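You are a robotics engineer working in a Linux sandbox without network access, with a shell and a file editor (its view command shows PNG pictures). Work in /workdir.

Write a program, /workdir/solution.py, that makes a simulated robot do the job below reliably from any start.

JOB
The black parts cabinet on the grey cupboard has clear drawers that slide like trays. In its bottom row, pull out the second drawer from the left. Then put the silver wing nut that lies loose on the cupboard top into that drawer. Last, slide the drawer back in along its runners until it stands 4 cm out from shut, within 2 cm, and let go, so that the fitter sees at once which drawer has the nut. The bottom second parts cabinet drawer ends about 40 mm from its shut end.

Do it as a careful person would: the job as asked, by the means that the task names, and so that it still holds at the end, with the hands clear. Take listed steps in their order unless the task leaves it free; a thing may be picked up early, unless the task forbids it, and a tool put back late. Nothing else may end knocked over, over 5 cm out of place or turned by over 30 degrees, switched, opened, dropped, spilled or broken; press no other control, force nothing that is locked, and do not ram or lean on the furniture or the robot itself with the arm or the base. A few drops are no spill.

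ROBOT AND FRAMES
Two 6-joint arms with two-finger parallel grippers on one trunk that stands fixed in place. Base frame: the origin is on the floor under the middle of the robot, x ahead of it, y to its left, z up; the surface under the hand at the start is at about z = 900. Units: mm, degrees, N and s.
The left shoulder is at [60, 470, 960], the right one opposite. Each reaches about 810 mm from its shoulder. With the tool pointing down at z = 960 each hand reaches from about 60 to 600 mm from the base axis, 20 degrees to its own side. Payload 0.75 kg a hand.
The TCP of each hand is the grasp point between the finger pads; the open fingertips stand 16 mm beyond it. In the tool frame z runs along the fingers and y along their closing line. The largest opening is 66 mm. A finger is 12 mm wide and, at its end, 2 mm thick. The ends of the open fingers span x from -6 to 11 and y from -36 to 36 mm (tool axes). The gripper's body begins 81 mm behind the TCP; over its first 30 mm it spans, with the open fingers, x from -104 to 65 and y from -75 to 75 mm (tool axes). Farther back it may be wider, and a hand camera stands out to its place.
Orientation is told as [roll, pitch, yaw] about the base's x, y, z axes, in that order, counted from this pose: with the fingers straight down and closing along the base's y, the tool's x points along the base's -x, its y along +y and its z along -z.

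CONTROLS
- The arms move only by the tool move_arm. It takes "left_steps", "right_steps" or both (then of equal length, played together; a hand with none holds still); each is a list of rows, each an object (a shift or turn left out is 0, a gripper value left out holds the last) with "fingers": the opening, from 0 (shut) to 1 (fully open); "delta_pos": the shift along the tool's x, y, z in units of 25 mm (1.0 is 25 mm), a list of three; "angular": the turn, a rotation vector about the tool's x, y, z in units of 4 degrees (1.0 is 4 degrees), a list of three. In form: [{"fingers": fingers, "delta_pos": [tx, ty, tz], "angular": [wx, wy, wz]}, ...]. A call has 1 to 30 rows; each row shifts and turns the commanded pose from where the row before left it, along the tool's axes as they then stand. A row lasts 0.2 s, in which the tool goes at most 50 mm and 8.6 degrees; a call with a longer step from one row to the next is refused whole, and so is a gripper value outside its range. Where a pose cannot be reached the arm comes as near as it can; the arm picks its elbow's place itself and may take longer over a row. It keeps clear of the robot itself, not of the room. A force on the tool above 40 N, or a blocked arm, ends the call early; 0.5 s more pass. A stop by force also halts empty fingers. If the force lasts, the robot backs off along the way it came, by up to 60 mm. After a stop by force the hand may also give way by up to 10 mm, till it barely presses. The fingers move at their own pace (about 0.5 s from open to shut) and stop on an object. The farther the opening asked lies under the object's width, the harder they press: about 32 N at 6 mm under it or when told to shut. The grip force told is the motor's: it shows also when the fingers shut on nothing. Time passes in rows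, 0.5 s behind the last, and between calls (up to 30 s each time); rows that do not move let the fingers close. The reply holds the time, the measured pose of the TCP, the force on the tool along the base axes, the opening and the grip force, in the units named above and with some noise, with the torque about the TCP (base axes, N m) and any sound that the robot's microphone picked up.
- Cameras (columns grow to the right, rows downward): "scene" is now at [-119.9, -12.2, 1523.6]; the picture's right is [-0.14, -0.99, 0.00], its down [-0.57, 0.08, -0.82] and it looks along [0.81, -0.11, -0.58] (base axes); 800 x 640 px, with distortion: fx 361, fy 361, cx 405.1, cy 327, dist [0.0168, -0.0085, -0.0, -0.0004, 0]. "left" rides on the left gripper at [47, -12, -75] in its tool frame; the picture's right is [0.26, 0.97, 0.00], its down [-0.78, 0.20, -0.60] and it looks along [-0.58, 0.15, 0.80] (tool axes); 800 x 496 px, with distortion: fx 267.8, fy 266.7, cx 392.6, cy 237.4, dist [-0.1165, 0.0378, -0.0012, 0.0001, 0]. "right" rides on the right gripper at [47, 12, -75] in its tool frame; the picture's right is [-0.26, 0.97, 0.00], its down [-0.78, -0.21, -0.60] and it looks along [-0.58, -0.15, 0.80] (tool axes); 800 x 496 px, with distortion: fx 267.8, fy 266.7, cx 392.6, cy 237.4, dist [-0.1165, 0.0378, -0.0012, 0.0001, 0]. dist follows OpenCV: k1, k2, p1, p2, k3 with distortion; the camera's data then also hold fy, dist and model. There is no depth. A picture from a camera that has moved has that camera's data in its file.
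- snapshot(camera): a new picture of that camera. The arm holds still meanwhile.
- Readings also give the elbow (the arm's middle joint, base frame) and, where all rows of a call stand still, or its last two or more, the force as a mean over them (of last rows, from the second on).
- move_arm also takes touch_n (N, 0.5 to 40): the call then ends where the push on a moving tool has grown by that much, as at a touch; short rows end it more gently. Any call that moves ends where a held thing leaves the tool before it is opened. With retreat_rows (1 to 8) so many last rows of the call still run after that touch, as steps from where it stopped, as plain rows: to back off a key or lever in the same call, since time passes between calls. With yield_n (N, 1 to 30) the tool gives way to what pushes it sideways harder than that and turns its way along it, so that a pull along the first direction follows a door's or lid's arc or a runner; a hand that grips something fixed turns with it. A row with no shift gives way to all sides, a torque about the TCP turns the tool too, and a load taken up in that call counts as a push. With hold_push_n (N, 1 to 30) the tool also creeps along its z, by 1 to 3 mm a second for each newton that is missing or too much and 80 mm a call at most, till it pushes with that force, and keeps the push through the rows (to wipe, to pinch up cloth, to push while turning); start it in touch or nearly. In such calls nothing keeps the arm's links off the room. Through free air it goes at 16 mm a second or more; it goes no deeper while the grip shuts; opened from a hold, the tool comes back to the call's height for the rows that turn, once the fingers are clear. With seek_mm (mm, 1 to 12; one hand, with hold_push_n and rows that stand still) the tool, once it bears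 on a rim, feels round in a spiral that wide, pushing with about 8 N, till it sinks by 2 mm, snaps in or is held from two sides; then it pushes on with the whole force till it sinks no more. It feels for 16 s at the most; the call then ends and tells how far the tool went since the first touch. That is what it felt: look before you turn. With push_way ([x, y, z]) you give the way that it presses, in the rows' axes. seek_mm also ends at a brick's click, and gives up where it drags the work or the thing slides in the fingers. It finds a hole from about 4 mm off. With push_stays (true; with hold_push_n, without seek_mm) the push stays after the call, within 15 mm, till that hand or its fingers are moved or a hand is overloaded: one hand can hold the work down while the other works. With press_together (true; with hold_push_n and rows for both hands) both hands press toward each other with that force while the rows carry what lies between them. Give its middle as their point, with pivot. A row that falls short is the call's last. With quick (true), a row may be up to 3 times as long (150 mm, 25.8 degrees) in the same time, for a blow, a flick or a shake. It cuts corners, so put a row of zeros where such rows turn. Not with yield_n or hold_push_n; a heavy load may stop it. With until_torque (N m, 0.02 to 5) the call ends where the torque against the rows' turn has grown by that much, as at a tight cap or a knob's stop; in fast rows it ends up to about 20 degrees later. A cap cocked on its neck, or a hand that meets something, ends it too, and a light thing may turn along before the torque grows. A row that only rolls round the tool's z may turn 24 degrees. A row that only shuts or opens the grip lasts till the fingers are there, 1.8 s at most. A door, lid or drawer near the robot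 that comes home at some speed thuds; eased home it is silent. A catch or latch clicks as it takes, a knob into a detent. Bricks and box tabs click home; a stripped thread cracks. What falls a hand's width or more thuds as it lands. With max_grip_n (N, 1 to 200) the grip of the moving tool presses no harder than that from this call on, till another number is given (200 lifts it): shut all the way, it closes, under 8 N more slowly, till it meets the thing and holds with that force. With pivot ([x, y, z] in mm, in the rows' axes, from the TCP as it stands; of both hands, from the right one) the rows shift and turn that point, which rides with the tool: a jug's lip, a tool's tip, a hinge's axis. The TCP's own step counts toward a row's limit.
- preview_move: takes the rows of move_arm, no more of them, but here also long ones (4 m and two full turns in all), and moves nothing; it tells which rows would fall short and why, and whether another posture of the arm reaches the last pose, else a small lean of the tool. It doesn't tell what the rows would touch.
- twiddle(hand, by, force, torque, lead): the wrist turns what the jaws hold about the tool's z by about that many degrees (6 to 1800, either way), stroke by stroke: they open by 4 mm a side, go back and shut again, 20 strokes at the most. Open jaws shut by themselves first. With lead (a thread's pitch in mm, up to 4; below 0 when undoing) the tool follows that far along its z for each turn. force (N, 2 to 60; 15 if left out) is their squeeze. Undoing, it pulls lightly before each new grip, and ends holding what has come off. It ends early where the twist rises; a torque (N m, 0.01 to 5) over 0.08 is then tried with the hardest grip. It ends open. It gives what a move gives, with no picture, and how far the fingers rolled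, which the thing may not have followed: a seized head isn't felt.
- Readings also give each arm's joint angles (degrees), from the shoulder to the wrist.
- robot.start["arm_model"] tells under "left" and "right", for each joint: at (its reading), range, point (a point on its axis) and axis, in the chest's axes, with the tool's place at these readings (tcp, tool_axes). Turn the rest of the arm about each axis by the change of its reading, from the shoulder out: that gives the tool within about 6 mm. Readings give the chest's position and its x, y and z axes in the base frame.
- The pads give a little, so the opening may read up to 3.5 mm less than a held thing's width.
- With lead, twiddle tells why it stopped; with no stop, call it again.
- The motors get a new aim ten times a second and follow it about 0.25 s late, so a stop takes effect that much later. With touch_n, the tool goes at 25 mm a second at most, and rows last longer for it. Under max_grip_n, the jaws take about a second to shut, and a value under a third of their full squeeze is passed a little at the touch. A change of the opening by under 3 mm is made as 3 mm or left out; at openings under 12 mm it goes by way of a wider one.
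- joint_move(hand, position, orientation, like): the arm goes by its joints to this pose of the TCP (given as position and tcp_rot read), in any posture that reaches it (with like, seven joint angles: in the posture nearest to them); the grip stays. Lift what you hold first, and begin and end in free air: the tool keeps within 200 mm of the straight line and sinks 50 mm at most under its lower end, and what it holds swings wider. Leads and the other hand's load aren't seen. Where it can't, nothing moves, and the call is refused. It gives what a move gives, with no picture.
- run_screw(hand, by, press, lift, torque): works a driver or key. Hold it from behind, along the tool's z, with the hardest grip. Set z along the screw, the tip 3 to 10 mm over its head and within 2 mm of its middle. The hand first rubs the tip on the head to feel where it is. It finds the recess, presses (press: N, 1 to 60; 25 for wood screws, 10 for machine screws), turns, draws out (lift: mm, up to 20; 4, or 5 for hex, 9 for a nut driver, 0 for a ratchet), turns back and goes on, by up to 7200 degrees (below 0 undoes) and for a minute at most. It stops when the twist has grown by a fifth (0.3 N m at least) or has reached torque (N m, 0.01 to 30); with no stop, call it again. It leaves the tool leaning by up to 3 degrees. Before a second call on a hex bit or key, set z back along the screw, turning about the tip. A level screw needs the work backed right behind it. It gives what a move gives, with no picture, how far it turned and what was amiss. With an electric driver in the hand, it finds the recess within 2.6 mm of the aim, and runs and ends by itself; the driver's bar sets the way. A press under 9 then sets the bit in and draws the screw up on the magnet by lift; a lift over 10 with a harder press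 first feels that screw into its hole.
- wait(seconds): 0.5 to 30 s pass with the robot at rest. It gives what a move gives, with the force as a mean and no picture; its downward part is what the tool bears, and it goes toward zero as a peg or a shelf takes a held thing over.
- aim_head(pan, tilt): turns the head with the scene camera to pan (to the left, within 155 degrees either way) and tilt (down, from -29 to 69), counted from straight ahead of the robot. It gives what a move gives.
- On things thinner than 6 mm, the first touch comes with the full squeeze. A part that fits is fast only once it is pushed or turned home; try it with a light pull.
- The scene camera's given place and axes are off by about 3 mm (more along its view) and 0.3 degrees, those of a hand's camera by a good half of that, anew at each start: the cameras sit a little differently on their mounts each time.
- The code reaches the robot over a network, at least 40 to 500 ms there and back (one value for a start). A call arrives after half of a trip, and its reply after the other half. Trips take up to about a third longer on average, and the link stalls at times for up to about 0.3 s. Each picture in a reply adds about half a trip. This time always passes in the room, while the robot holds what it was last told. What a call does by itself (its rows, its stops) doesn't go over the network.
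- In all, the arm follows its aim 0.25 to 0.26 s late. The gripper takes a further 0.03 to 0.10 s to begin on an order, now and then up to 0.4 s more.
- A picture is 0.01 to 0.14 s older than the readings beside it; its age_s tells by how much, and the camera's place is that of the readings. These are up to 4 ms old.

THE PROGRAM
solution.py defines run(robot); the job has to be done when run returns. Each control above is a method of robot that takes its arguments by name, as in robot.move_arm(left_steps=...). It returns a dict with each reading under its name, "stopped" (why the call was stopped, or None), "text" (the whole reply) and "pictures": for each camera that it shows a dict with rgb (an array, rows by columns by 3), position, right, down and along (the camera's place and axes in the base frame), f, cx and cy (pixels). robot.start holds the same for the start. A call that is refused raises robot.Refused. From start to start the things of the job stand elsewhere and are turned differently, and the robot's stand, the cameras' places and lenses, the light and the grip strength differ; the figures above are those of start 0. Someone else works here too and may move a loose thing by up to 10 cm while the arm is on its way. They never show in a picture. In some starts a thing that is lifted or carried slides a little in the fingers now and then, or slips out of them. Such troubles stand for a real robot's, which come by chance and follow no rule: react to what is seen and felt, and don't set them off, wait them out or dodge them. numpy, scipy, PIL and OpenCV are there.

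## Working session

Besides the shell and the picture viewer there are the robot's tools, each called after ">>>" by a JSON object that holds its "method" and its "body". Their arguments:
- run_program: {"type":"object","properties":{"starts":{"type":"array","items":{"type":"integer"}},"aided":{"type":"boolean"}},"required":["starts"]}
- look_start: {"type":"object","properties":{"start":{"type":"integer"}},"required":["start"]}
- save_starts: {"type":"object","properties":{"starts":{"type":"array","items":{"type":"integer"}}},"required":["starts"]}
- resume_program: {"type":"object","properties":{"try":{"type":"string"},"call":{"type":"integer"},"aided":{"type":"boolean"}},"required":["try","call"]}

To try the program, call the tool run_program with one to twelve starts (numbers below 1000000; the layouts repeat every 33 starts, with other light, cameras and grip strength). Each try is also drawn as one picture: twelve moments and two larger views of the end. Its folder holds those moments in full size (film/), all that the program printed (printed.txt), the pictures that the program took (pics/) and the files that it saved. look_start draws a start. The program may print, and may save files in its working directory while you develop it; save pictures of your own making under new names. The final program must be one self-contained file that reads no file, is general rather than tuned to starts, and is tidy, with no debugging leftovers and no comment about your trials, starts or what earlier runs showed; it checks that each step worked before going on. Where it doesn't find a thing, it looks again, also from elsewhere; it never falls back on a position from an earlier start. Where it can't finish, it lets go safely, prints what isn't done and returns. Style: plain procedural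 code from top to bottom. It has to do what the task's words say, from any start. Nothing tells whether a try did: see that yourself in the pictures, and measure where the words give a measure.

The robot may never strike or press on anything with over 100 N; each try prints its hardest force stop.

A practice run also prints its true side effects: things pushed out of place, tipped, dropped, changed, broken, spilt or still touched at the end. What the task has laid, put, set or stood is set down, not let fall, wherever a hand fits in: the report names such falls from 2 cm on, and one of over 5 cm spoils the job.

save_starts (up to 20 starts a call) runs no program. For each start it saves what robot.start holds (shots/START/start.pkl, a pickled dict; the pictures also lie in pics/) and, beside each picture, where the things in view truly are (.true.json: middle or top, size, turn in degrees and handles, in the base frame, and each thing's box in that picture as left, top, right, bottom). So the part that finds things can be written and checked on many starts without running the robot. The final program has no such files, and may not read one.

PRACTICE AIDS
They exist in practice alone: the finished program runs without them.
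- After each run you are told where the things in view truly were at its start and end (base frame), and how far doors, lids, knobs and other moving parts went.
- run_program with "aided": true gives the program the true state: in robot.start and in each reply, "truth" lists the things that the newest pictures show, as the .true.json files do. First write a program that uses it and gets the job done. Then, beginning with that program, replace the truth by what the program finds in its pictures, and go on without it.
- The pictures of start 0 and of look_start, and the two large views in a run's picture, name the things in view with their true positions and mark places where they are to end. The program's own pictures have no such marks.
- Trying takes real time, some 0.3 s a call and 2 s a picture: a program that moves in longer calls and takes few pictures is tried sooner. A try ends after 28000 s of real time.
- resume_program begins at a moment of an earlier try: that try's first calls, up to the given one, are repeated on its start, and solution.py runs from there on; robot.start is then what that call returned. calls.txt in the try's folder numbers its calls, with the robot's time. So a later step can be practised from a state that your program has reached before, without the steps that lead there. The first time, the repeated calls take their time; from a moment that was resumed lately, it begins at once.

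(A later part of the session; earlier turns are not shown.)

```bash
cd /workdir && ls && cat build.sh && wc -l src/*.py && grep -n -B12 -A12 STOPPED runs/027_start128/notes.txt | cut -c1-260 | head -120
```

```text
__pycache__
a1.py
a10.py
a2.py
a3.py
a3b.py
a4.py
a5.py
a6.py
a7.py
a8.py
a9.py
brief.sh
build.sh
cands.pkl
cands.py
cands_old.pkl
core.py
dev.py
ev.py
ev_321.pkl
ev_hand.pkl
ev_scene.pkl
evd.pkl
evd.py
evs.py
evshow.py
fa.py
fb.py
final_v2.py
final_v3.py
fits.pkl
force.py
grid.py
hv.py
kin.py
lg.py
mkforce.py
mkviews.py
mont.py
nutviews.pkl
pics
rp.py
runs
shots
solution.py
src
start0
t1.py
t2.py
t3.py
t4.py
t5.py
t6.py
t7.py
t8.py
tab.py
tail1.py
tail2.py
tailf.py
touch.py
vis.py
vw
xlib.py
#!/bin/bash
# build.sh [tail]: joins the parts into solution.py (and core.py for offline tests)
cd /workdir; cat src/[0-9]*.py > core.py; cat core.py $1 > solution.py; python3 -m py_compile solution.py
   54 src/10_head.py
  315 src/20_arm.py
  167 src/30_see.py
   91 src/40_nut.py
  101 src/50_drawer.py
   92 src/60_plan.py
  270 src/70_job.py
 1090 total
52-[67] look 10 l tip [-195.7 -158.7   12.1] gap 35.9  Tout 124.8 Tnut [-205.  -148.2    7.9] y-118.0 t0
53-[67]       cand 0.6 [-197.7 -151. ]
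54-[67]  nut None
55-[70]  fingers 18.0 -> 18.3 0.6 tip [-197.4 -158.4   11.9]
56-[70]      sink 8.5 [-21.  25.  -2.]
57-[71]      sink 8.3 [-17.  23.  -2.]
58-[72]      sink 8.3 [-17.  22.   2.]
59-[73]      ease [-196.2 -158.9   11.7] [-21.  26.  -4.]
60-[73] TOUCH [-196.2 -158.9   11.7] corner 8.3
61-[74]  fingers 0 -> 1.8 33.4 tip [-196.3 -159.5   11.8]
62-[76]    move 46 [-196.3 -159.5   51.8] miss [-1.4  1.5 -1. ] lead [-0.  1. -1.] F [-22.  28.  -6.]
63-[76] PICKED (array([-195.6, -158.8,    2. ,    2.5,  -35.3,  -95.2]), 36.0, np.float64(4.4))
64:[76] STOPPED 47 stopped in row 3 (left hand): the force on the tool passed its limit at 40 N (the readings are from after the stop); the commanded pose is now the measured one
65-[80]    move 48 [-208.8 -149.1   87. ] miss [ -0.4  -2.  -11.3] lead [-1. -1. -1.] F [ 12. -13.  -2.]
66-[84]  travel 49 l [-68.7  -6.3 103.5] [ -6. -32.   0.] miss [-2.6  0.5 -3. ] q [-47. -39.  34.  21.  67. -48.]
67-[84] look 11 l tip [-69.4  -4.4  95. ] gap 1.8  Tout 124.8 Tnut [-98.  -10.2  99.9] y-1.0 t1
68-[86]    move 51 [-56.7  -6.3  84. ] miss [ 1.5 -0.9  0.7] lead [ 1.  1. -1.] F [-21.  22.  -7.]
69-[86] look 12 l tip [-55.6  -7.1  85.1] gap 1.8  Tout 124.8 Tnut [-84.  -13.2  88.9] y-1.0 t0
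70-[88]    move 53 [-56.7  -6.3  52. ] miss [ 0.2 -0.3  0.2] lead [ 1. -1.  1.] F [ 24. -26.   2.]
71-[88] look 13 l tip [-56.5  -6.6  52.2] gap 1.8  Tout 124.8 Tnut [-85.  -12.2  55.9] y-1.0 t1
72-[90]    move 55 [-56.7  -6.3  22. ] miss [-0.5  0.4  0.8] lead [1. 1. 1.] F [ 3. -5.  7.]
73-[91]  fingers 20.0 -> 19.8 0.1 tip [-57.2  -5.2  16.7]
74-[95]    move 57 [-56.7  -6.3 102. ] miss [ 0.9 -0.8  4.8] lead [-0.  1. -1.] F [-23.  24. -10.]
75-[97]  fingers 66.0 -> 65.8 0.1 tip [-55.2  -8.2 106.5]
76-[97] LAID True [-56.7  -6.3  22.   -5.6 -32.2   0.1]
```

```bash
cd /workdir && cat src/10_head.py src/20_arm.py src/70_job.py
```

```text
"""Pull out a parts cabinet drawer, lay the wing nut in it and leave it 40 mm out.

Once the cabinet is found, all places are in its frame: the origin is on the cupboard top, under
the middle of the wanted drawer's front; x goes into the cabinet, y to the left and z up. The arms'
readings are too rough for the job, so each hand is placed by what its own camera sees.
"""
import contextlib
import itertools

import cv2
import numpy as np
from scipy.ndimage import gaussian_filter1d
from scipy.spatial.transform import Rotation

# The cabinet and its drawers (mm).
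TOP_HEIGHT = 900.0
COLUMN, ROW = 97.2, 73.0
UPRIGHTS = COLUMN * np.array([1.5, 0.5, -0.5, -1.5, -2.5])
SHELVES = 2.5 + ROW * np.arange(5)
FRONT_X, FLOOR_Z, RIM_Z, HALF_WIDTH = -4.0, 12.0, 71.5, 44.0
TAB_X, TAB_Z, TAB_WIDTH = -18.0, 45.5, 55.0
PULLED_OUT, LEFT_OUT = 125.0, 40.0
TOP_LOW, TOP_HIGH = np.array([-295.0, -520.0]), np.array([-8.0, 164.0])
CLUTTER_HEIGHT = 155.0

# The hands (mm, tool axes) and the joints (degrees, from the waist to the wrist).
TIP = np.array([3.5, 0.0, 16.0])
FULL_GAP, WIDE_GAP, NUT_GAP, RELEASE_GAP = 66.0, 54.0, 36.0, 20.0
POINT_DOWN = np.diag([-1.0, 1.0, -1.0])
TAB_AXES = Rotation.from_euler("y", -58, degrees=True).as_matrix() @ POINT_DOWN
HAND_TO_TOOL = np.array([[0.0, 0.0, 1.0], [0.0, 1.0, 0.0], [-1.0, 0.0, 0.0]])
JOINT_PLAY = np.array([0.15, 0.7, 0.35, 0.15, 0.25, 0.1])
JOINT_SAG = np.array([0.0, 0.9, -0.3, 0.0, 0.3, 0.0])

# How far an arm may be off from its readings: six joint angles, then a shift.
ERROR_AT_START = np.array([1.5, 1.0, 1.2, 3.5, 2.5, 3.5, 7.0, 7.0, 7.0])
ERROR_DRIFT = np.array([0.1, 0.2, 0.2, 0.5, 0.6, 0.5, 1.0, 1.0, 1.0])

UP = np.array([0.0, 0.0, 1.0])
RULED_OUT = 1000.0


class GiveUp(Exception):
    """A step can't be finished."""


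def turn(axes, degrees):
    return Rotation.from_euler(axes, degrees, degrees=True).as_matrix()


def length(v):
    return np.linalg.norm(v, axis=-1)


# ---------------------------------------------------------------- arm kinematics

def make_arm(start, name):
    model = start["arm_model"][name]
    shoulder, elbow, wrist = (np.array(model["point"][k]) for k in (1, 3, 5))
    position, axes = read_pose(start, name)
    picture = start["pictures"][name]
    return {
        "name": name,
        "shoulder": shoulder + start["chest position"],
        "links": (length(elbow - shoulder), length(wrist - elbow), length(model["tcp"] - wrist)),
        "camera_place": (picture["position"] - position) @ axes,
        "camera_axes": picture_axes(picture) @ axes,
        "error": np.zeros(9),
        "doubt": np.diag(ERROR_AT_START ** 2),
        "placed": False,
        "lead": np.zeros(6),
    }


def read_pose(reply, name):
    return np.array(reply[name + "_position"]), turn("xyz", reply[name + "_tcp_rot"]) @ POINT_DOWN


def in_site(job, position, axes):
    return (position - job["origin"]) @ job["axes"], job["axes"].T @ axes


def forward(job, arm, q):
    """TCP places and tool axes for joint angles; the last axis of q runs over the joints."""
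    upper, fore, tool = arm["links"]
    upper_arm = turn("ZY", q[..., :2])
    forearm = turn("ZY", np.stack([q[..., 0], q[..., 1] + q[..., 2]], -1))
    hand = forearm @ turn("XYX", q[..., 3:])
    shoulder = (arm["shoulder"] - job["origin"]) @ job["axes"]
    tcp = shoulder + upper * upper_arm[..., 0] + fore * forearm[..., 0] + tool * hand[..., 0]
    return tcp, hand @ HAND_TO_TOOL


def inverse(job, arm, tcp, axes):
    """Joint angles with the elbow up; out of reach, the elbow comes out straight."""
    upper, fore, tool = arm["links"]
    wrist = tcp - tool * axes[..., 2] - (arm["shoulder"] - job["origin"]) @ job["axes"]
    x, y, z = np.moveaxis(wrist, -1, 0)
    bend = np.arccos(np.clip((length(wrist) ** 2 - upper ** 2 - fore ** 2) / (2 * upper * fore), -1, 1))
    dip = -np.arctan2(z, np.hypot(x, y)) - np.arctan2(fore * np.sin(bend), upper + fore * np.cos(bend))
    waist, dip, bend = np.degrees([np.arctan2(y, x), dip, bend])
    forearm = turn("ZY", np.stack([waist, dip + bend], -1))
    hand = np.swapaxes(forearm, -1, -2) @ axes @ HAND_TO_TOOL.T
    wrist_angles = Rotation.from_matrix(hand).as_euler("XYX", degrees=True)
    return np.concatenate([np.stack([waist, dip, bend], -1), wrist_angles], -1)


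def joint_room(q):
    """Degrees left before a joint's end, a straight elbow or a straight wrist."""
    return np.min([-9 - q[..., 1], q[..., 2] - 8, 160 - q[..., 2], 172 - np.abs(q[..., 3]),
                   q[..., 4] - 2, 123 - q[..., 4], 170 - np.abs(q[..., 5])], axis=0)


def read_joints(job, arm):
    return inverse(job, arm, *in_site(job, *read_pose(job["reply"], arm["name"])))


def true_pose(job, arm, q=None, error=None):
    """Where the tool is believed to be when its joints read q."""
    q = read_joints(job, arm) if q is None else q
    error = arm["error"] if error is None else error
    tcp, axes = forward(job, arm, q + error[..., :6])
    return tcp + error[..., 6:], axes


def joints_for(job, arm, tip, axes):
    """The joint readings at which the point between the fingertips truly is at tip."""
    return inverse(job, arm, tip - axes @ TIP - arm["error"][6:], axes) - arm["error"][:6]


def tip_pose(job, arm):
    tcp, axes = true_pose(job, arm)
    return tcp + axes @ TIP, axes


def finger_gap(job, arm):
    return job["reply"][arm["name"] + "_finger_gap"]


def felt_force(job, arm):
    return length(job["reply"][arm["name"] + "_ft_force"])


# ---------------------------------------------------------------- free room

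def edge_points(corners, spacing):
    """Points along the edges of a box-like solid whose corners are indexed [2][2][2]."""
    points = []
    for axis in range(3):
        for a, b in zip(*np.moveaxis(corners, axis, 0).reshape(2, 4, 3)):
            points.extend(np.linspace(a, b, int(length(b - a) / spacing) + 2))
    return np.unique(np.round(points, 1), axis=0)


def box_points(low, high, spacing):
    return edge_points(np.array(list(itertools.product(*zip(low, high))), float).reshape(2, 2, 2, 3), spacing)


def hand_points(gap):
    """The outline of the fingers and of the rest of the hand, measured from between the fingertips."""
    sections = [(16, -2, 9, 2), (-10, -13, 16, 13), (-50, -31, 28, 22), (-72, -27, 27, 22)]
    fingers = []
    heights = np.linspace(-72, 16, 16)
    z, back, front, thick = np.array(sections[::-1], float).T
    for side, edge, depth in itertools.product((-1, 1), (back, front), (0, 1)):
        y = side * (gap / 2 + depth * np.interp(heights, z, thick))
        fingers.append(np.stack([np.interp(heights, z, edge), y, heights], -1))
    bracket = np.array([[[(x, y, z) for x, z in pair] for y in (-23, 23)]
                        for pair in (((-103, -100), (-112, -122)), ((-62, -118), (-72, -141)))], float)
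    camera = [(52 + 11 * np.cos(a), y, -81 + 11 * np.sin(a)) for a in np.arange(8) * np.pi / 4 for y in (-20, 0, 20)]
    body = [box_points((-18, -76, -108), (23, 76, -77), 14), camera, edge_points(bracket, 24),
            box_points((-32, -32, -215), (32, 32, -105), 40)]
    return np.concatenate(fingers) - TIP, np.concatenate(body) - TIP


def furniture(out, hollow=False):
    """Boxes (low and high corner) round the cabinet, its tabs and the drawer that stands out."""
    right, left, front = UPRIGHTS[-1] - 8, UPRIGHTS[0] + 8, FRONT_X - out
    boxes = [((FRONT_X, right, 0), (200, left, SHELVES[-1] + 8)),
             ((TAB_X, right, TAB_Z + ROW - 4), (0, left, SHELVES[-1])),
             ((TAB_X, right, TAB_Z - 3), (0, -COLUMN / 2, TAB_Z + 3)),
             ((TAB_X, COLUMN / 2, TAB_Z - 3), (0, left, TAB_Z + 3)),
             ((TAB_X - out, -TAB_WIDTH / 2, TAB_Z - 3), (front, TAB_WIDTH / 2, TAB_Z + 3))]
    if hollow:
        boxes += [((front, -HALF_WIDTH, 0), (front + 2.5, HALF_WIDTH, RIM_Z)),
                  ((front, -HALF_WIDTH, 0), (0, 2.5 - HALF_WIDTH, RIM_Z)),
                  ((front, HALF_WIDTH - 2.5, 0), (0, HALF_WIDTH, RIM_Z))]
    else:
        boxes += [((front, -HALF_WIDTH, 0), (0, HALF_WIDTH, RIM_Z))]
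    return boxes


def surroundings(y=0.0):
    """Boxes over both sides of the cabinet, where other things may stand; they leave a hand's room round y."""
    return [((-300, -900, -100), (200, min(UPRIGHTS[-1] - 30, y - 95), CLUTTER_HEIGHT)),
            ((-300, max(UPRIGHTS[0] + 40, y + 95), -100), (200, 1200, CLUTTER_HEIGHT))]


def clearance(tips, axes, gap, boxes):
    """For each pose, the least distance from the hand to the boxes, and from its body to the top."""
    fingers, body = hand_points(gap)
    points = (tips[:, None] + np.concatenate([fingers, body]) @ np.swapaxes(axes, 1, 2)).astype(np.float32)
    least = points[:, len(fingers):, 2].min(1)
    for low, high in np.array(boxes, np.float32):
        outside = np.maximum(low - points, points - high)
        distance = length(np.maximum(outside, 0)) + np.minimum(outside.max(-1), 0)
        least = np.minimum(least, distance.min(1))
    return least


# ---------------------------------------------------------------- moving

def stretch(q):
    """How far the arm reaches out, from 0 to 2."""
    return np.cos(np.radians(q[1])) + np.cos(np.radians(q[1] + q[2]))


def joint_play(q):
    """How far a moving joint trails its command; the shoulder's share grows with its load."""
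    return JOINT_PLAY * (1, max(stretch(q), 1), 1, 1, 1, 1)


def command_for(q, lead):
    """The command that has the joints at q; lead, from -1 to 1, tells which way each one last went."""
    return q + lead * joint_play(q) - JOINT_SAG * stretch(q)


def send(job, arm, rows):
    """Plays rows; tells whether all of them ran."""
    for first in range(0, len(rows), 30):
        job["reply"] = job["robot"].move_arm(**{arm["name"] + "_steps": rows[first:first + 30]})
        if job["reply"]["stopped"]:
            print(f"The {arm['name']} arm was {job['reply']['stopped']}")
            arm["lead"] = np.zeros(6)
            return False
    return True


def rows_between(job, arm, commands):
    """The rows that lead from the first of some joint commands through the others."""
    tcp, axes = forward(job, arm, np.array(commands))
    rows = []
    for k in range(len(commands) - 1):
        shift = (tcp[k + 1] - tcp[k]) @ axes[k]
        twist = Rotation.from_matrix(axes[k].T @ axes[k + 1]).as_rotvec(degrees=True)
        parts = int(max(length(shift) / 45, length(twist) / 8)) + 1
        rows += [{"delta_pos": (shift / 25 / parts).tolist(), "angular": (twist / 4 / parts).tolist()}] * parts
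    return rows


def follow(job, arm, path, gap=None):
    """Takes the joints' readings along a path; tells whether it got to the end."""
    q = read_joints(job, arm)
    commands = [command_for(q, arm["lead"])]
    for goal in path:
        arm["lead"], q = np.clip(arm["lead"] + 25 * (goal - q), -1, 1), goal
        commands.append(command_for(q, arm["lead"]))
    rows = rows_between(job, arm, commands)
    if gap is not None:
        rows[0] = dict(rows[0], fingers=gap / FULL_GAP)
    return send(job, arm, rows)


def ease_off(job, arm, pressed):
    """Takes the strain off the joints without moving them, after a push of so many mm against something."""
    tip, axes = tip_pose(job, arm)
    strained, eased = joints_for(job, arm, tip + pressed, axes), read_joints(job, arm)
    send(job, arm, rows_between(job, arm, [command_for(q, arm["lead"]) for q in (strained, eased)]))


def move_straight(job, arm, tip, axes, step=12.0):
    """Moves the fingertips along a line, by so many mm a row."""
    tip_now, axes_now = tip_pose(job, arm)
    twist = Rotation.from_matrix(axes_now.T @ axes).as_rotvec()
    count = int(max(length(tip - tip_now) / step, np.degrees(length(twist)) / 4)) + 1
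    share = np.arange(1, count + 1)[:, None] / count
    return follow(job, arm, joints_for(job, arm, tip_now + share * (tip - tip_now),
                                       axes_now @ Rotation.from_rotvec(share * twist).as_matrix()))


def shift_hand(job, arm, shift, step=8.0):
    tip, axes = tip_pose(job, arm)
    return move_straight(job, arm, tip + shift, axes, step)


def nudge(job, arm, tip, axes):
    """Takes out a small miss, sparing those joints whose play would spoil more than their step mends."""
    q = read_joints(job, arm)
    tcp, turned = true_pose(job, arm, q + 0.01 * np.eye(7, 6, -1))
    twists = Rotation.from_matrix(turned @ axes.T).as_rotvec(degrees=True)
    misses = np.concatenate([tcp + turned @ TIP - tip, 0.8 * twists], -1)
    miss, slopes = misses[0], (misses[1:] - misses[0]) / 0.01
    choices = []
    for used in itertools.product((0, 1), repeat=6):
        part = slopes * np.array(used)[:, None]
        step = -np.linalg.solve(part @ part.T + 0.2 * np.eye(6), part @ miss)
        unsure = used * joint_play(q) * np.where(step * arm["lead"] < 0, 0.3, 0.06) * length(slopes)
        choices.append((np.hypot(length(miss + step @ slopes), length(unsure)), step))
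    return follow(job, arm, [q + min(choices, key=lambda choice: choice[0])[1]])


def settle(job, arm, tip, axes, within=1.5, step=12.0):
    """Moves straight to a pose and takes out what friction leaves, but doesn't push on against a hindrance."""
    if length(tip_pose(job, arm)[0] - tip) > 10 and not move_straight(job, arm, tip, axes, step):
        return
    in_vain = 0.0
    for _ in range(6):
        before = tip_pose(job, arm)[0]
        if length(before - tip) < within or in_vain > (8 if felt_force(job, arm) < 22 else 2):
            return
        if not nudge(job, arm, tip, axes):
            return
        in_vain += max(length(before - tip) - length(tip_pose(job, arm)[0] - before), 0)


def plan_swing(job, arm, tip, axes, gap):
    """A path of the joints to a pose, on the lowest arc that is clear of everything."""
    start, goal = read_joints(job, arm), joints_for(job, arm, tip, axes)
    share = np.linspace(0, 1, 41)[:, None]
    boxes = furniture(job["out"]) + surroundings()
    best = None
    for rise, draw_in in itertools.product((0, 4, 8, 14, 22), (0, 8, 16, 28)):
        bulge = np.array([0, -rise - draw_in, 1.5 * draw_in, 0, rise / 2 - draw_in / 2, 0])
        path = start + share * (goal - start) + np.sin(np.pi * share) * bulge
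        tcp, turned = true_pose(job, arm, path)
        tips = tcp + turned @ TIP
        room = np.minimum(clearance(tips, turned, gap, boxes), tips[:, 2] - 25)
        wanted = np.minimum(35, np.minimum(room[0] + 150 * share[:, 0], room[-1] + 150 * (1 - share[:, 0])))
        strain = np.maximum(min(0, joint_room(start), joint_room(goal)) - joint_room(path), 0).max()
        cost = 10 * np.maximum(wanted - room, 0).max() + 20 * strain + rise + draw_in / 2
        if best is None or cost < best[0]:
            best = cost, path, tcp, turned
    _, path, tcp, turned = best
    twist = Rotation.from_matrix(np.swapaxes(turned[:-1], 1, 2) @ turned[1:]).magnitude()
    rows = np.concatenate([[0], np.cumsum(np.maximum(length(np.diff(tcp, axis=0)) / 25, np.degrees(twist) / 6) + 1e-6)])
    share = np.linspace(0, 1, int(rows[-1]) + 4)[1:]
    eased = rows[-1] * (share - np.sin(2 * np.pi * share) / 12)
    return np.stack([np.interp(eased, rows, joint) for joint in path.T], -1)


def travel(job, arm, tip, axes, gap=None):
    """Swings the arm to a pose; after a stop it draws back and goes on from there."""
    for _ in range(3):
        if follow(job, arm, plan_swing(job, arm, tip, axes, max(finger_gap(job, arm), gap or 0)), gap):
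            return
        shift_hand(job, arm, (-15, 0, 30))
    raise GiveUp(f"the {arm['name']} arm's way is blocked")


def set_fingers(job, arm, gap):
    """Opens or shuts the fingers; gives the gap that they come to."""
    for _ in range(2):
        if send(job, arm, [{"fingers": gap / FULL_GAP}, {}, {}]):
            break
    return finger_gap(job, arm)


def rest_pose(job, arm, aside=0.0):
    """A pose high up before the arm's own shoulder, out of the head camera's way."""
    place = arm["shoulder"] + (200, np.sign(arm["shoulder"][1]) * aside, 195)
    return in_site(job, place, POINT_DOWN)


def park(job, arm, aside=0.0):
    tip, axes = rest_pose(job, arm, aside)
    if length(tip_pose(job, arm)[0] - tip) > 40:
        travel(job, arm, tip, axes)


# ---------------------------------------------------------------- looking for the nut

def search_top(job, view, rightmost):
    """The nut on the cupboard top, but not where a hand has looked closely in vain; or None."""
    for place in job["empty"]:
        hide(view, box_points(place - (12, 12, 0), place + (12, 12, 0), 100))
    return spot_nut(hide_furniture(job, view), (TOP_LOW[0], rightmost), TOP_HIGH, 0.68)


def search_with_head(job):
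    """The nut as the head sees it past the parked arms, or None."""
    for aside in (0, 160):
        for arm in job["arms"]:
            park(job, arm, aside)
        aim_head(job, np.array([-150.0, -80.0 - aside, 0.0]))
        view = take_view(job, "scene")
        for arm in job["arms"]:
            tip, axes = tip_pose(job, arm)
            hide(view, tip + box_points((-45, -70, -110), (45, 70, 28), 100) @ axes.T)
        nut = search_top(job, view, TOP_LOW[1])
        if nut:
            return nut
    return None


def views_from(job, tips):
    """Views down from the hands, one from each of these places that a hand gets to."""
    for tip in tips:
        arm, plan = best_plan(job, lambda arm: plan_look(job, arm, tip))
        if plan:
            work_with(job, arm)
            travel(job, arm, plan["pose"][:3], pose_axes(plan["pose"]), FULL_GAP)
            yield look(job, arm)


def search_with_hands(job):
    """The nut before the cabinet as a hand sees it from above, or None."""
    tips = [(x, y, CLUTTER_HEIGHT + 25) for y in (-80, 100, -260) for x in (-200, -320)]
    for view in views_from(job, tips):
        nut = search_top(job, view, UPRIGHTS[-1] - 50)
        if nut:
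            return nut
    return None


def shows_nut_in_drawer(job, view):
    inside = HALF_WIDTH - 8
    return bool(spot_nut(view, (FRONT_X - job["out"] + 8, -inside), (0, inside), 0.6, FLOOR_Z))


def search_drawer(job):
    """Whether the nut is seen in the open drawer."""
    tips = [(x, y, RIM_Z + 40) for x, y in ((-70, 0), (-125, 0), (-100, 30))]
    return any(shows_nut_in_drawer(job, view) for view in views_from(job, tips))


# ---------------------------------------------------------------- handling the nut

def holds_nut(job, arm):
    """Whether the fingers press on something of the nut's size; a slack grip gets a moment to take hold again."""
    for _ in range(3):
        if not 0.9 < finger_gap(job, arm) < 44:
            return False
        if job["reply"][arm["name"] + "_grasp_force"] > 3:
            return True
        send(job, arm, [{}, {}])
    return False


def lowest_fingertip(job, arm):
    tip, axes = tip_pose(job, arm)
    return (tip + hand_points(finger_gap(job, arm))[0] @ axes.T)[:, 2].min()


def sink_to_touch(job, arm):
    """Lets the shoulder sink in short steps till the top stops the fingertips, and takes the pressure off.

    Friction can stop the shoulder too, so a stop well above the top is tried with a little more push.
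    """
    q = read_joints(job, arm)
    step = np.array([0, 1.0, 0, 0, 0, 0])
    step *= 2.5 / (true_pose(job, arm, q)[0][2] - true_pose(job, arm, q + step)[0][2])
    pressed, enough, height = 0.0, 6.5 - 2.5 * arm["lead"][1], lowest_fingertip(job, arm)
    while pressed < enough + np.clip(height - 6, 0, 5) and height > -15:
        if not follow(job, arm, [read_joints(job, arm) + step]):
            return
        sunk, height = height - lowest_fingertip(job, arm), lowest_fingertip(job, arm)
        pressed, enough = (max(2.5 - sunk, 0), 4) if sunk > 1.2 else (pressed + 2.5 - sunk, enough)
    ease_off(job, arm, -pressed * UP)


def lower_to_touch(job, arm, tip, axes):
    settle(job, arm, tip + 11 * UP, axes, within=2, step=6)
    sink_to_touch(job, arm)


def grip_place(nut, axes, height):
    """Where the fingertips go, so that the hub lies under the middle of the leaning fingers."""
    return np.append(nut["place"][:2] + 6 * axes[:2, 2], height)


def suits(grip, nut):
    """Whether a planned grip still does for the nut as it is seen now."""
    near = length(grip["pose"][:2] - nut["place"][:2]) < 22
    return near and (grip["gap"] == WIDE_GAP or askew(grip["pose"][5], nut["yaw"]) < 46)


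def close_in(job, arm, nut):
    """Brings the open fingers to just above the nut, looking on the way; gives the grip's plan, or None."""
    grip = None
    for attempt in range(6):
        if not grip or not suits(grip, nut):
            grip = plan_pick(job, arm, nut, job["out"])
            if not grip:
                return None
            axes = pose_axes(grip["pose"])
            travel(job, arm, grip["pose"][:3] + 60 * UP, axes, grip["gap"])
        elif length(tip_pose(job, arm)[0] - grip_place(nut, axes, 28)) < 3 + 2 * attempt:
            grip["pose"][:3] = grip_place(nut, axes, 2)
            return grip
        else:
            settle(job, arm, grip_place(nut, axes, 28), axes, within=2)
        near = nut["place"]
        low, high = np.clip([near[:2] - 40, near[:2] + 40], TOP_LOW - 6, TOP_HIGH + 6)
        nut = spot_nut(hide_furniture(job, look(job, arm)), low, high, 0.5)
        job["empty"] = [] if nut else job["empty"] + [near]
        if not nut:
            return None
    return None


def pick_nut(job, arm, nut):
    """Takes the nut off the top; gives the grip, with the wings' turn from the hand, or None if it doesn't hold."""
    grip = close_in(job, arm, nut)
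    if not grip:
        return None
    axes = pose_axes(grip["pose"])
    lower_to_touch(job, arm, grip["pose"][:3], axes)
    view = look(job, arm)
    tip, top = tip_pose(job, arm)[0], lowest_fingertip(job, arm)
    nut = spot_nut(view, tip[:2] - 20, tip[:2] + 20, 0.62, top)
    if nut and length(grip_place(nut, axes, tip[2]) - tip) > 4:
        lower_to_touch(job, arm, grip_place(nut, axes, tip[2] - 4), axes)
    set_fingers(job, arm, RELEASE_GAP - 2)
    sink_to_touch(job, arm)
    set_fingers(job, arm, 0)
    if not holds_nut(job, arm):
        let_go(job, arm, grip["gap"])
        return None
    width = finger_gap(job, arm)
    arm["grip"] = dict(grip, wings=0 if width < RELEASE_GAP - 3 else 90)
    shift_hand(job, arm, 40 * UP)
    if holds_nut(job, arm) and finger_gap(job, arm) > width / 2:
        return arm["grip"]
    set_nut_down(job, arm, grip["pose"])
    return None


def let_go(job, arm, gap, rise=50):
    set_fingers(job, arm, gap)
    shift_hand(job, arm, rise * UP, 6)


def set_nut_down(job, arm, pose):
    """Stands the held nut on the cupboard top."""
    tip, axes = pose[:3], pose_axes(pose)
    travel(job, arm, tip + 40 * UP, axes)
    if holds_nut(job, arm):
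        look(job, arm)
        lower_to_touch(job, arm, tip, axes)
    let_go(job, arm, arm["grip"]["gap"])


def lay_nut_in(job, arm, pose):
    """Lowers the held nut to the drawer's floor and lets go; tells whether it was held that far."""
    tip, axes = pose[:3], pose_axes(pose)
    travel(job, arm, np.append(tip[:2] - (12, 0), RIM_Z + 32), axes)
    for rise in (62, 30, 0):
        if holds_nut(job, arm):
            look(job, arm)
            settle(job, arm, tip + rise * UP, axes, within=2.5, step=7)
    laid = holds_nut(job, arm)
    if laid:
        set_fingers(job, arm, RELEASE_GAP)
    move_straight(job, arm, tip + 80 * UP, axes, step=6)
    set_fingers(job, arm, FULL_GAP)
    return laid


# ---------------------------------------------------------------- the job

def hindrance(job, nut):
    """How much harder the nut is to take with the drawer pulled out than with it shut."""
    plans = [best_plan(job, lambda arm: plan_pick(job, arm, nut, out))[1] for out in (PULLED_OUT, 0)]
    with_open, with_shut = (plan["cost"] if plan else RULED_OUT for plan in plans)
    return with_open - with_shut


def in_the_way(job, nut):
    """Whether the drawer, pulled out, would run into the nut or leave too little room to take it."""
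    x, y, _ = nut["place"]
    return x > -PULLED_OUT - 40 and abs(y) < HALF_WIDTH + 35 or hindrance(job, nut) > 5


def put_nut_in_drawer(job):
    """Opens the drawer and lays the nut in it, first moving the nut where it is in the way or out of reach."""
    taker, _ = best_plan(job, lambda arm: plan_into_drawer(job, arm, PULLED_OUT))
    if not taker:
        raise GiveUp("neither arm reaches into the drawer")
    laid = False
    for _ in range(16):
        nut = search_with_head(job)
        if not nut and is_pulled_out(job) and search_drawer(job):
            return
        nut = nut or search_with_hands(job)
        if not nut and laid:
            print("The wing nut was let go on the drawer's floor and lies nowhere else, but it isn't seen there.")
            return
        if not nut and not job["empty"]:
            raise GiveUp("the wing nut was not found")
        if not nut:
            job["empty"] = []
            continue
        if not is_pulled_out(job) and not in_the_way(job, nut):
            slide_drawer(job, PULLED_OUT)
            continue
        if is_pulled_out(job) and hindrance(job, nut) > 14:
            slide_drawer(job, 6)
            continue
        arm, _ = best_plan(job, lambda arm: plan_pick(job, arm, nut, job["out"]), taker)
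        if not arm:
            raise GiveUp("neither arm reaches the wing nut")
        work_with(job, arm)
        grip = pick_nut(job, arm, nut)
        if not grip:
            continue
        lay = is_pulled_out(job) and arm is taker and grip["wings"] == 0 and plan_into_drawer(job, arm, job["out"])
        if lay:
            laid = lay_nut_in(job, arm, lay["pose"])
            if shows_nut_in_drawer(job, look(job, arm)):
                return
        else:
            set_nut_down(job, arm, (plan_aside(job, arm, grip, taker) or grip)["pose"])
    raise GiveUp("the wing nut could not be brought into the drawer")


def withdraw(job, arm):
    """Puts back what a hand still holds and takes the hand away."""
    if "grip" in arm and holds_nut(job, arm):
        set_nut_down(job, arm, arm["grip"]["pose"])
    set_fingers(job, arm, FULL_GAP)
    park(job, arm)


def run(robot):
    job = {"robot": robot, "reply": robot.start, "origin": np.zeros(3), "axes": np.eye(3), "out": 0.0, "empty": [],
           "head": np.array(robot.start["pictures"]["scene"]["position"]),
           "arms": [make_arm(robot.start, name) for name in ("left", "right")]}
    to_do = ["laying the wing nut in the drawer", f"leaving the drawer {LEFT_OUT:.0f} mm out"]
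    try:
        find_cabinet(job)
        put_nut_in_drawer(job)
        to_do.pop(0)
        slide_drawer(job, LEFT_OUT)
        print(f"Done: the wing nut is in the drawer, which stands {job['out']:.0f} mm out.")
    except (GiveUp, robot.Refused) as trouble:
        print(f"Not done: {' and '.join(to_do)} ({trouble}).")
    for arm in job["arms"]:
        with contextlib.suppress(GiveUp, robot.Refused):
            withdraw(job, arm)
```

```bash
cd /workdir && sed -n 25,80p runs/027_start128/notes.txt | cut -c1-220; sed -n 40,52p runs/027_start128/calls.txt | cut -c1-300
```

```text
[36] SLID 125.0 125.0
[42]  travel 23 l [-364.   397.3  253. ] [ 0.  0. -0.] miss [-3.6 -2.1  1. ] q [  -3. -107.   85.    2.  110.   -3.]
[44] scene 7  Tout 124.8 Tnut [-205.  -148.2    7.9] y-118.0 t0
[44]       cand 0.83 [-200.8 -142.3]
[44]       cand 0.46 [ -3.4 169.8]
[44]  nut (0.83, array([-200.8, -142.3,    5. ]), 72)
[44]  hindrance 0.0
[56]  travel 26 l [-200.8 -142.3   62. ] [  2. -35. -95.] miss [ 2.8  0.9 -1.3] q [-51. -35.  35. -22.  62.  49.]
[56] look 8 l tip [-198.  -141.4   60.7] gap 36.1  Tout 124.8 Tnut [-205.  -148.2    7.9] y-118.0 t0
[56]       cand 0.8 [-196. -155.]
[56]       cand 0.68 [-196.2 -157.6]
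[56]  nut (0.8, array([-196., -155.,    5.]), 60)
[58]    move 28 [-196.1 -158.4   28. ] miss [-0.4  1.  -0.4] lead [-1.  1. -1.] F [-18.  24.  -3.]
[58] look 9 l tip [-196.5 -157.4   27.6] gap 36.1  Tout 124.8 Tnut [-205.  -148.2    7.9] y-118.0 t0
[58]       cand 0.59 [-196.6 -160.2]
[58]       cand 0.75 [-195.6 -155.3]
[58]  nut (0.75, array([-195.6, -155.3,    5. ]), 60)
[61]    move 30 [-195.6 -158.8   13. ] miss [ 1.2 -2.3  2.2] lead [-0.  1.  1.] F [ 5. -5.  7.]
[62]      nudge 31 miss [ 0.8 -1.8 -0.8] lead [-0.  1.  1.] F [ 11. -13.   7.]
[62]      nudge 32 miss [-1.9  1.7 -1.1] lead [-0.  1. -1.] F [-17.  22.  -2.]
[63]      nudge 33 miss [ 1.3 -1.   0.8] lead [-0.  1. -1.] F [ 4. -5.  5.]
[64]      sink 8.5 [ 12. -13.   8.]
[65]      sink 8.4 [-14.  19.  -0.]
[66]      sink 8.4 [ 3. -2.  8.]
[66]      sink 8.4 [ 2. -4.  8.]
[67]      ease [-195.7 -158.7   12.1] [-18.  20.  -4.]
[67] TOUCH [-195.7 -158.7   12.1] corner 8.4
[67] look 10 l tip [-195.7 -158.7   12.1] gap 35.9  Tout 124.8 Tnut [-205.  -148.2    7.9] y-118.0 t0
[67]       cand 0.6 [-197.7 -151. ]
[67]  nut None
[70]  fingers 18.0 -> 18.3 0.6 tip [-197.4 -158.4   11.9]
[70]      sink 8.5 [-21.  25.  -2.]
[71]      sink 8.3 [-17.  23.  -2.]
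[72]      sink 8.3 [-17.  22.   2.]
[73]      ease [-196.2 -158.9   11.7] [-21.  26.  -4.]
[73] TOUCH [-196.2 -158.9   11.7] corner 8.3
[74]  fingers 0 -> 1.8 33.4 tip [-196.3 -159.5   11.8]
[76]    move 46 [-196.3 -159.5   51.8] miss [-1.4  1.5 -1. ] lead [-0.  1. -1.] F [-22.  28.  -6.]
[76] PICKED (array([-195.6, -158.8,    2. ,    2.5,  -35.3,  -95.2]), 36.0, np.float64(4.4))
[76] STOPPED 47 stopped in row 3 (left hand): the force on the tool passed its limit at 40 N (the readings are from after the stop); the commanded pose is now the measured one
[80]    move 48 [-208.8 -149.1   87. ] miss [ -0.4  -2.  -11.3] lead [-1. -1. -1.] F [ 12. -13.  -2.]
[84]  travel 49 l [-68.7  -6.3 103.5] [ -6. -32.   0.] miss [-2.6  0.5 -3. ] q [-47. -39.  34.  21.  67. -48.]
[84] look 11 l tip [-69.4  -4.4  95. ] gap 1.8  Tout 124.8 Tnut [-98.  -10.2  99.9] y-1.0 t1
[86]    move 51 [-56.7  -6.3  84. ] miss [ 1.5 -0.9  0.7] lead [ 1.  1. -1.] F [-21.  22.  -7.]
[86] look 12 l tip [-55.6  -7.1  85.1] gap 1.8  Tout 124.8 Tnut [-84.  -13.2  88.9] y-1.0 t0
[88]    move 53 [-56.7  -6.3  52. ] miss [ 0.2 -0.3  0.2] lead [ 1. -1.  1.] F [ 24. -26.   2.]
[88] look 13 l tip [-56.5  -6.6  52.2] gap 1.8  Tout 124.8 Tnut [-85.  -12.2  55.9] y-1.0 t1
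[90]    move 55 [-56.7  -6.3  22. ] miss [-0.5  0.4  0.8] lead [1. 1. 1.] F [ 3. -5.  7.]
[91]  fingers 20.0 -> 19.8 0.1 tip [-57.2  -5.2  16.7]
[95]    move 57 [-56.7  -6.3 102. ] miss [ 0.9 -0.8  4.8] lead [-0.  1. -1.] F [-23.  24. -10.]
[97]  fingers 66.0 -> 65.8 0.1 tip [-55.2  -8.2 106.5]
[97] LAID True [-56.7  -6.3  22.   -5.6 -32.2   0.1]
[97] look 14 l tip [-55.7  -8.2 105.1] gap 65.8  Tout 124.8 Tnut [-85.  -12.2  18.9] y-1.0 t0
[97]       cand 0.68 [-74.1  -7.6]
[97]  nut (0.68, array([-74.1,  -7.6,  17. ]), 0)
[100]  travel 60 l [-185.     0.    63.5] [  0. -58.   0.] miss [-2.3  0.9  1.4] q [ -66.  -56.   82.   69.   55. -103.]
40 69.7 s move_arm
41 70.5 s move_arm
42 71.3 s move_arm
43 72.2 s move_arm
44 73.0 s move_arm
45 74.4 s move_arm
46 76.2 s move_arm
47 78.1 s move_arm
48 79.8 s move_arm
49 83.9 s move_arm
50 84.0 s snapshot
51 85.7 s move_arm
52 85.8 s snapshot
```

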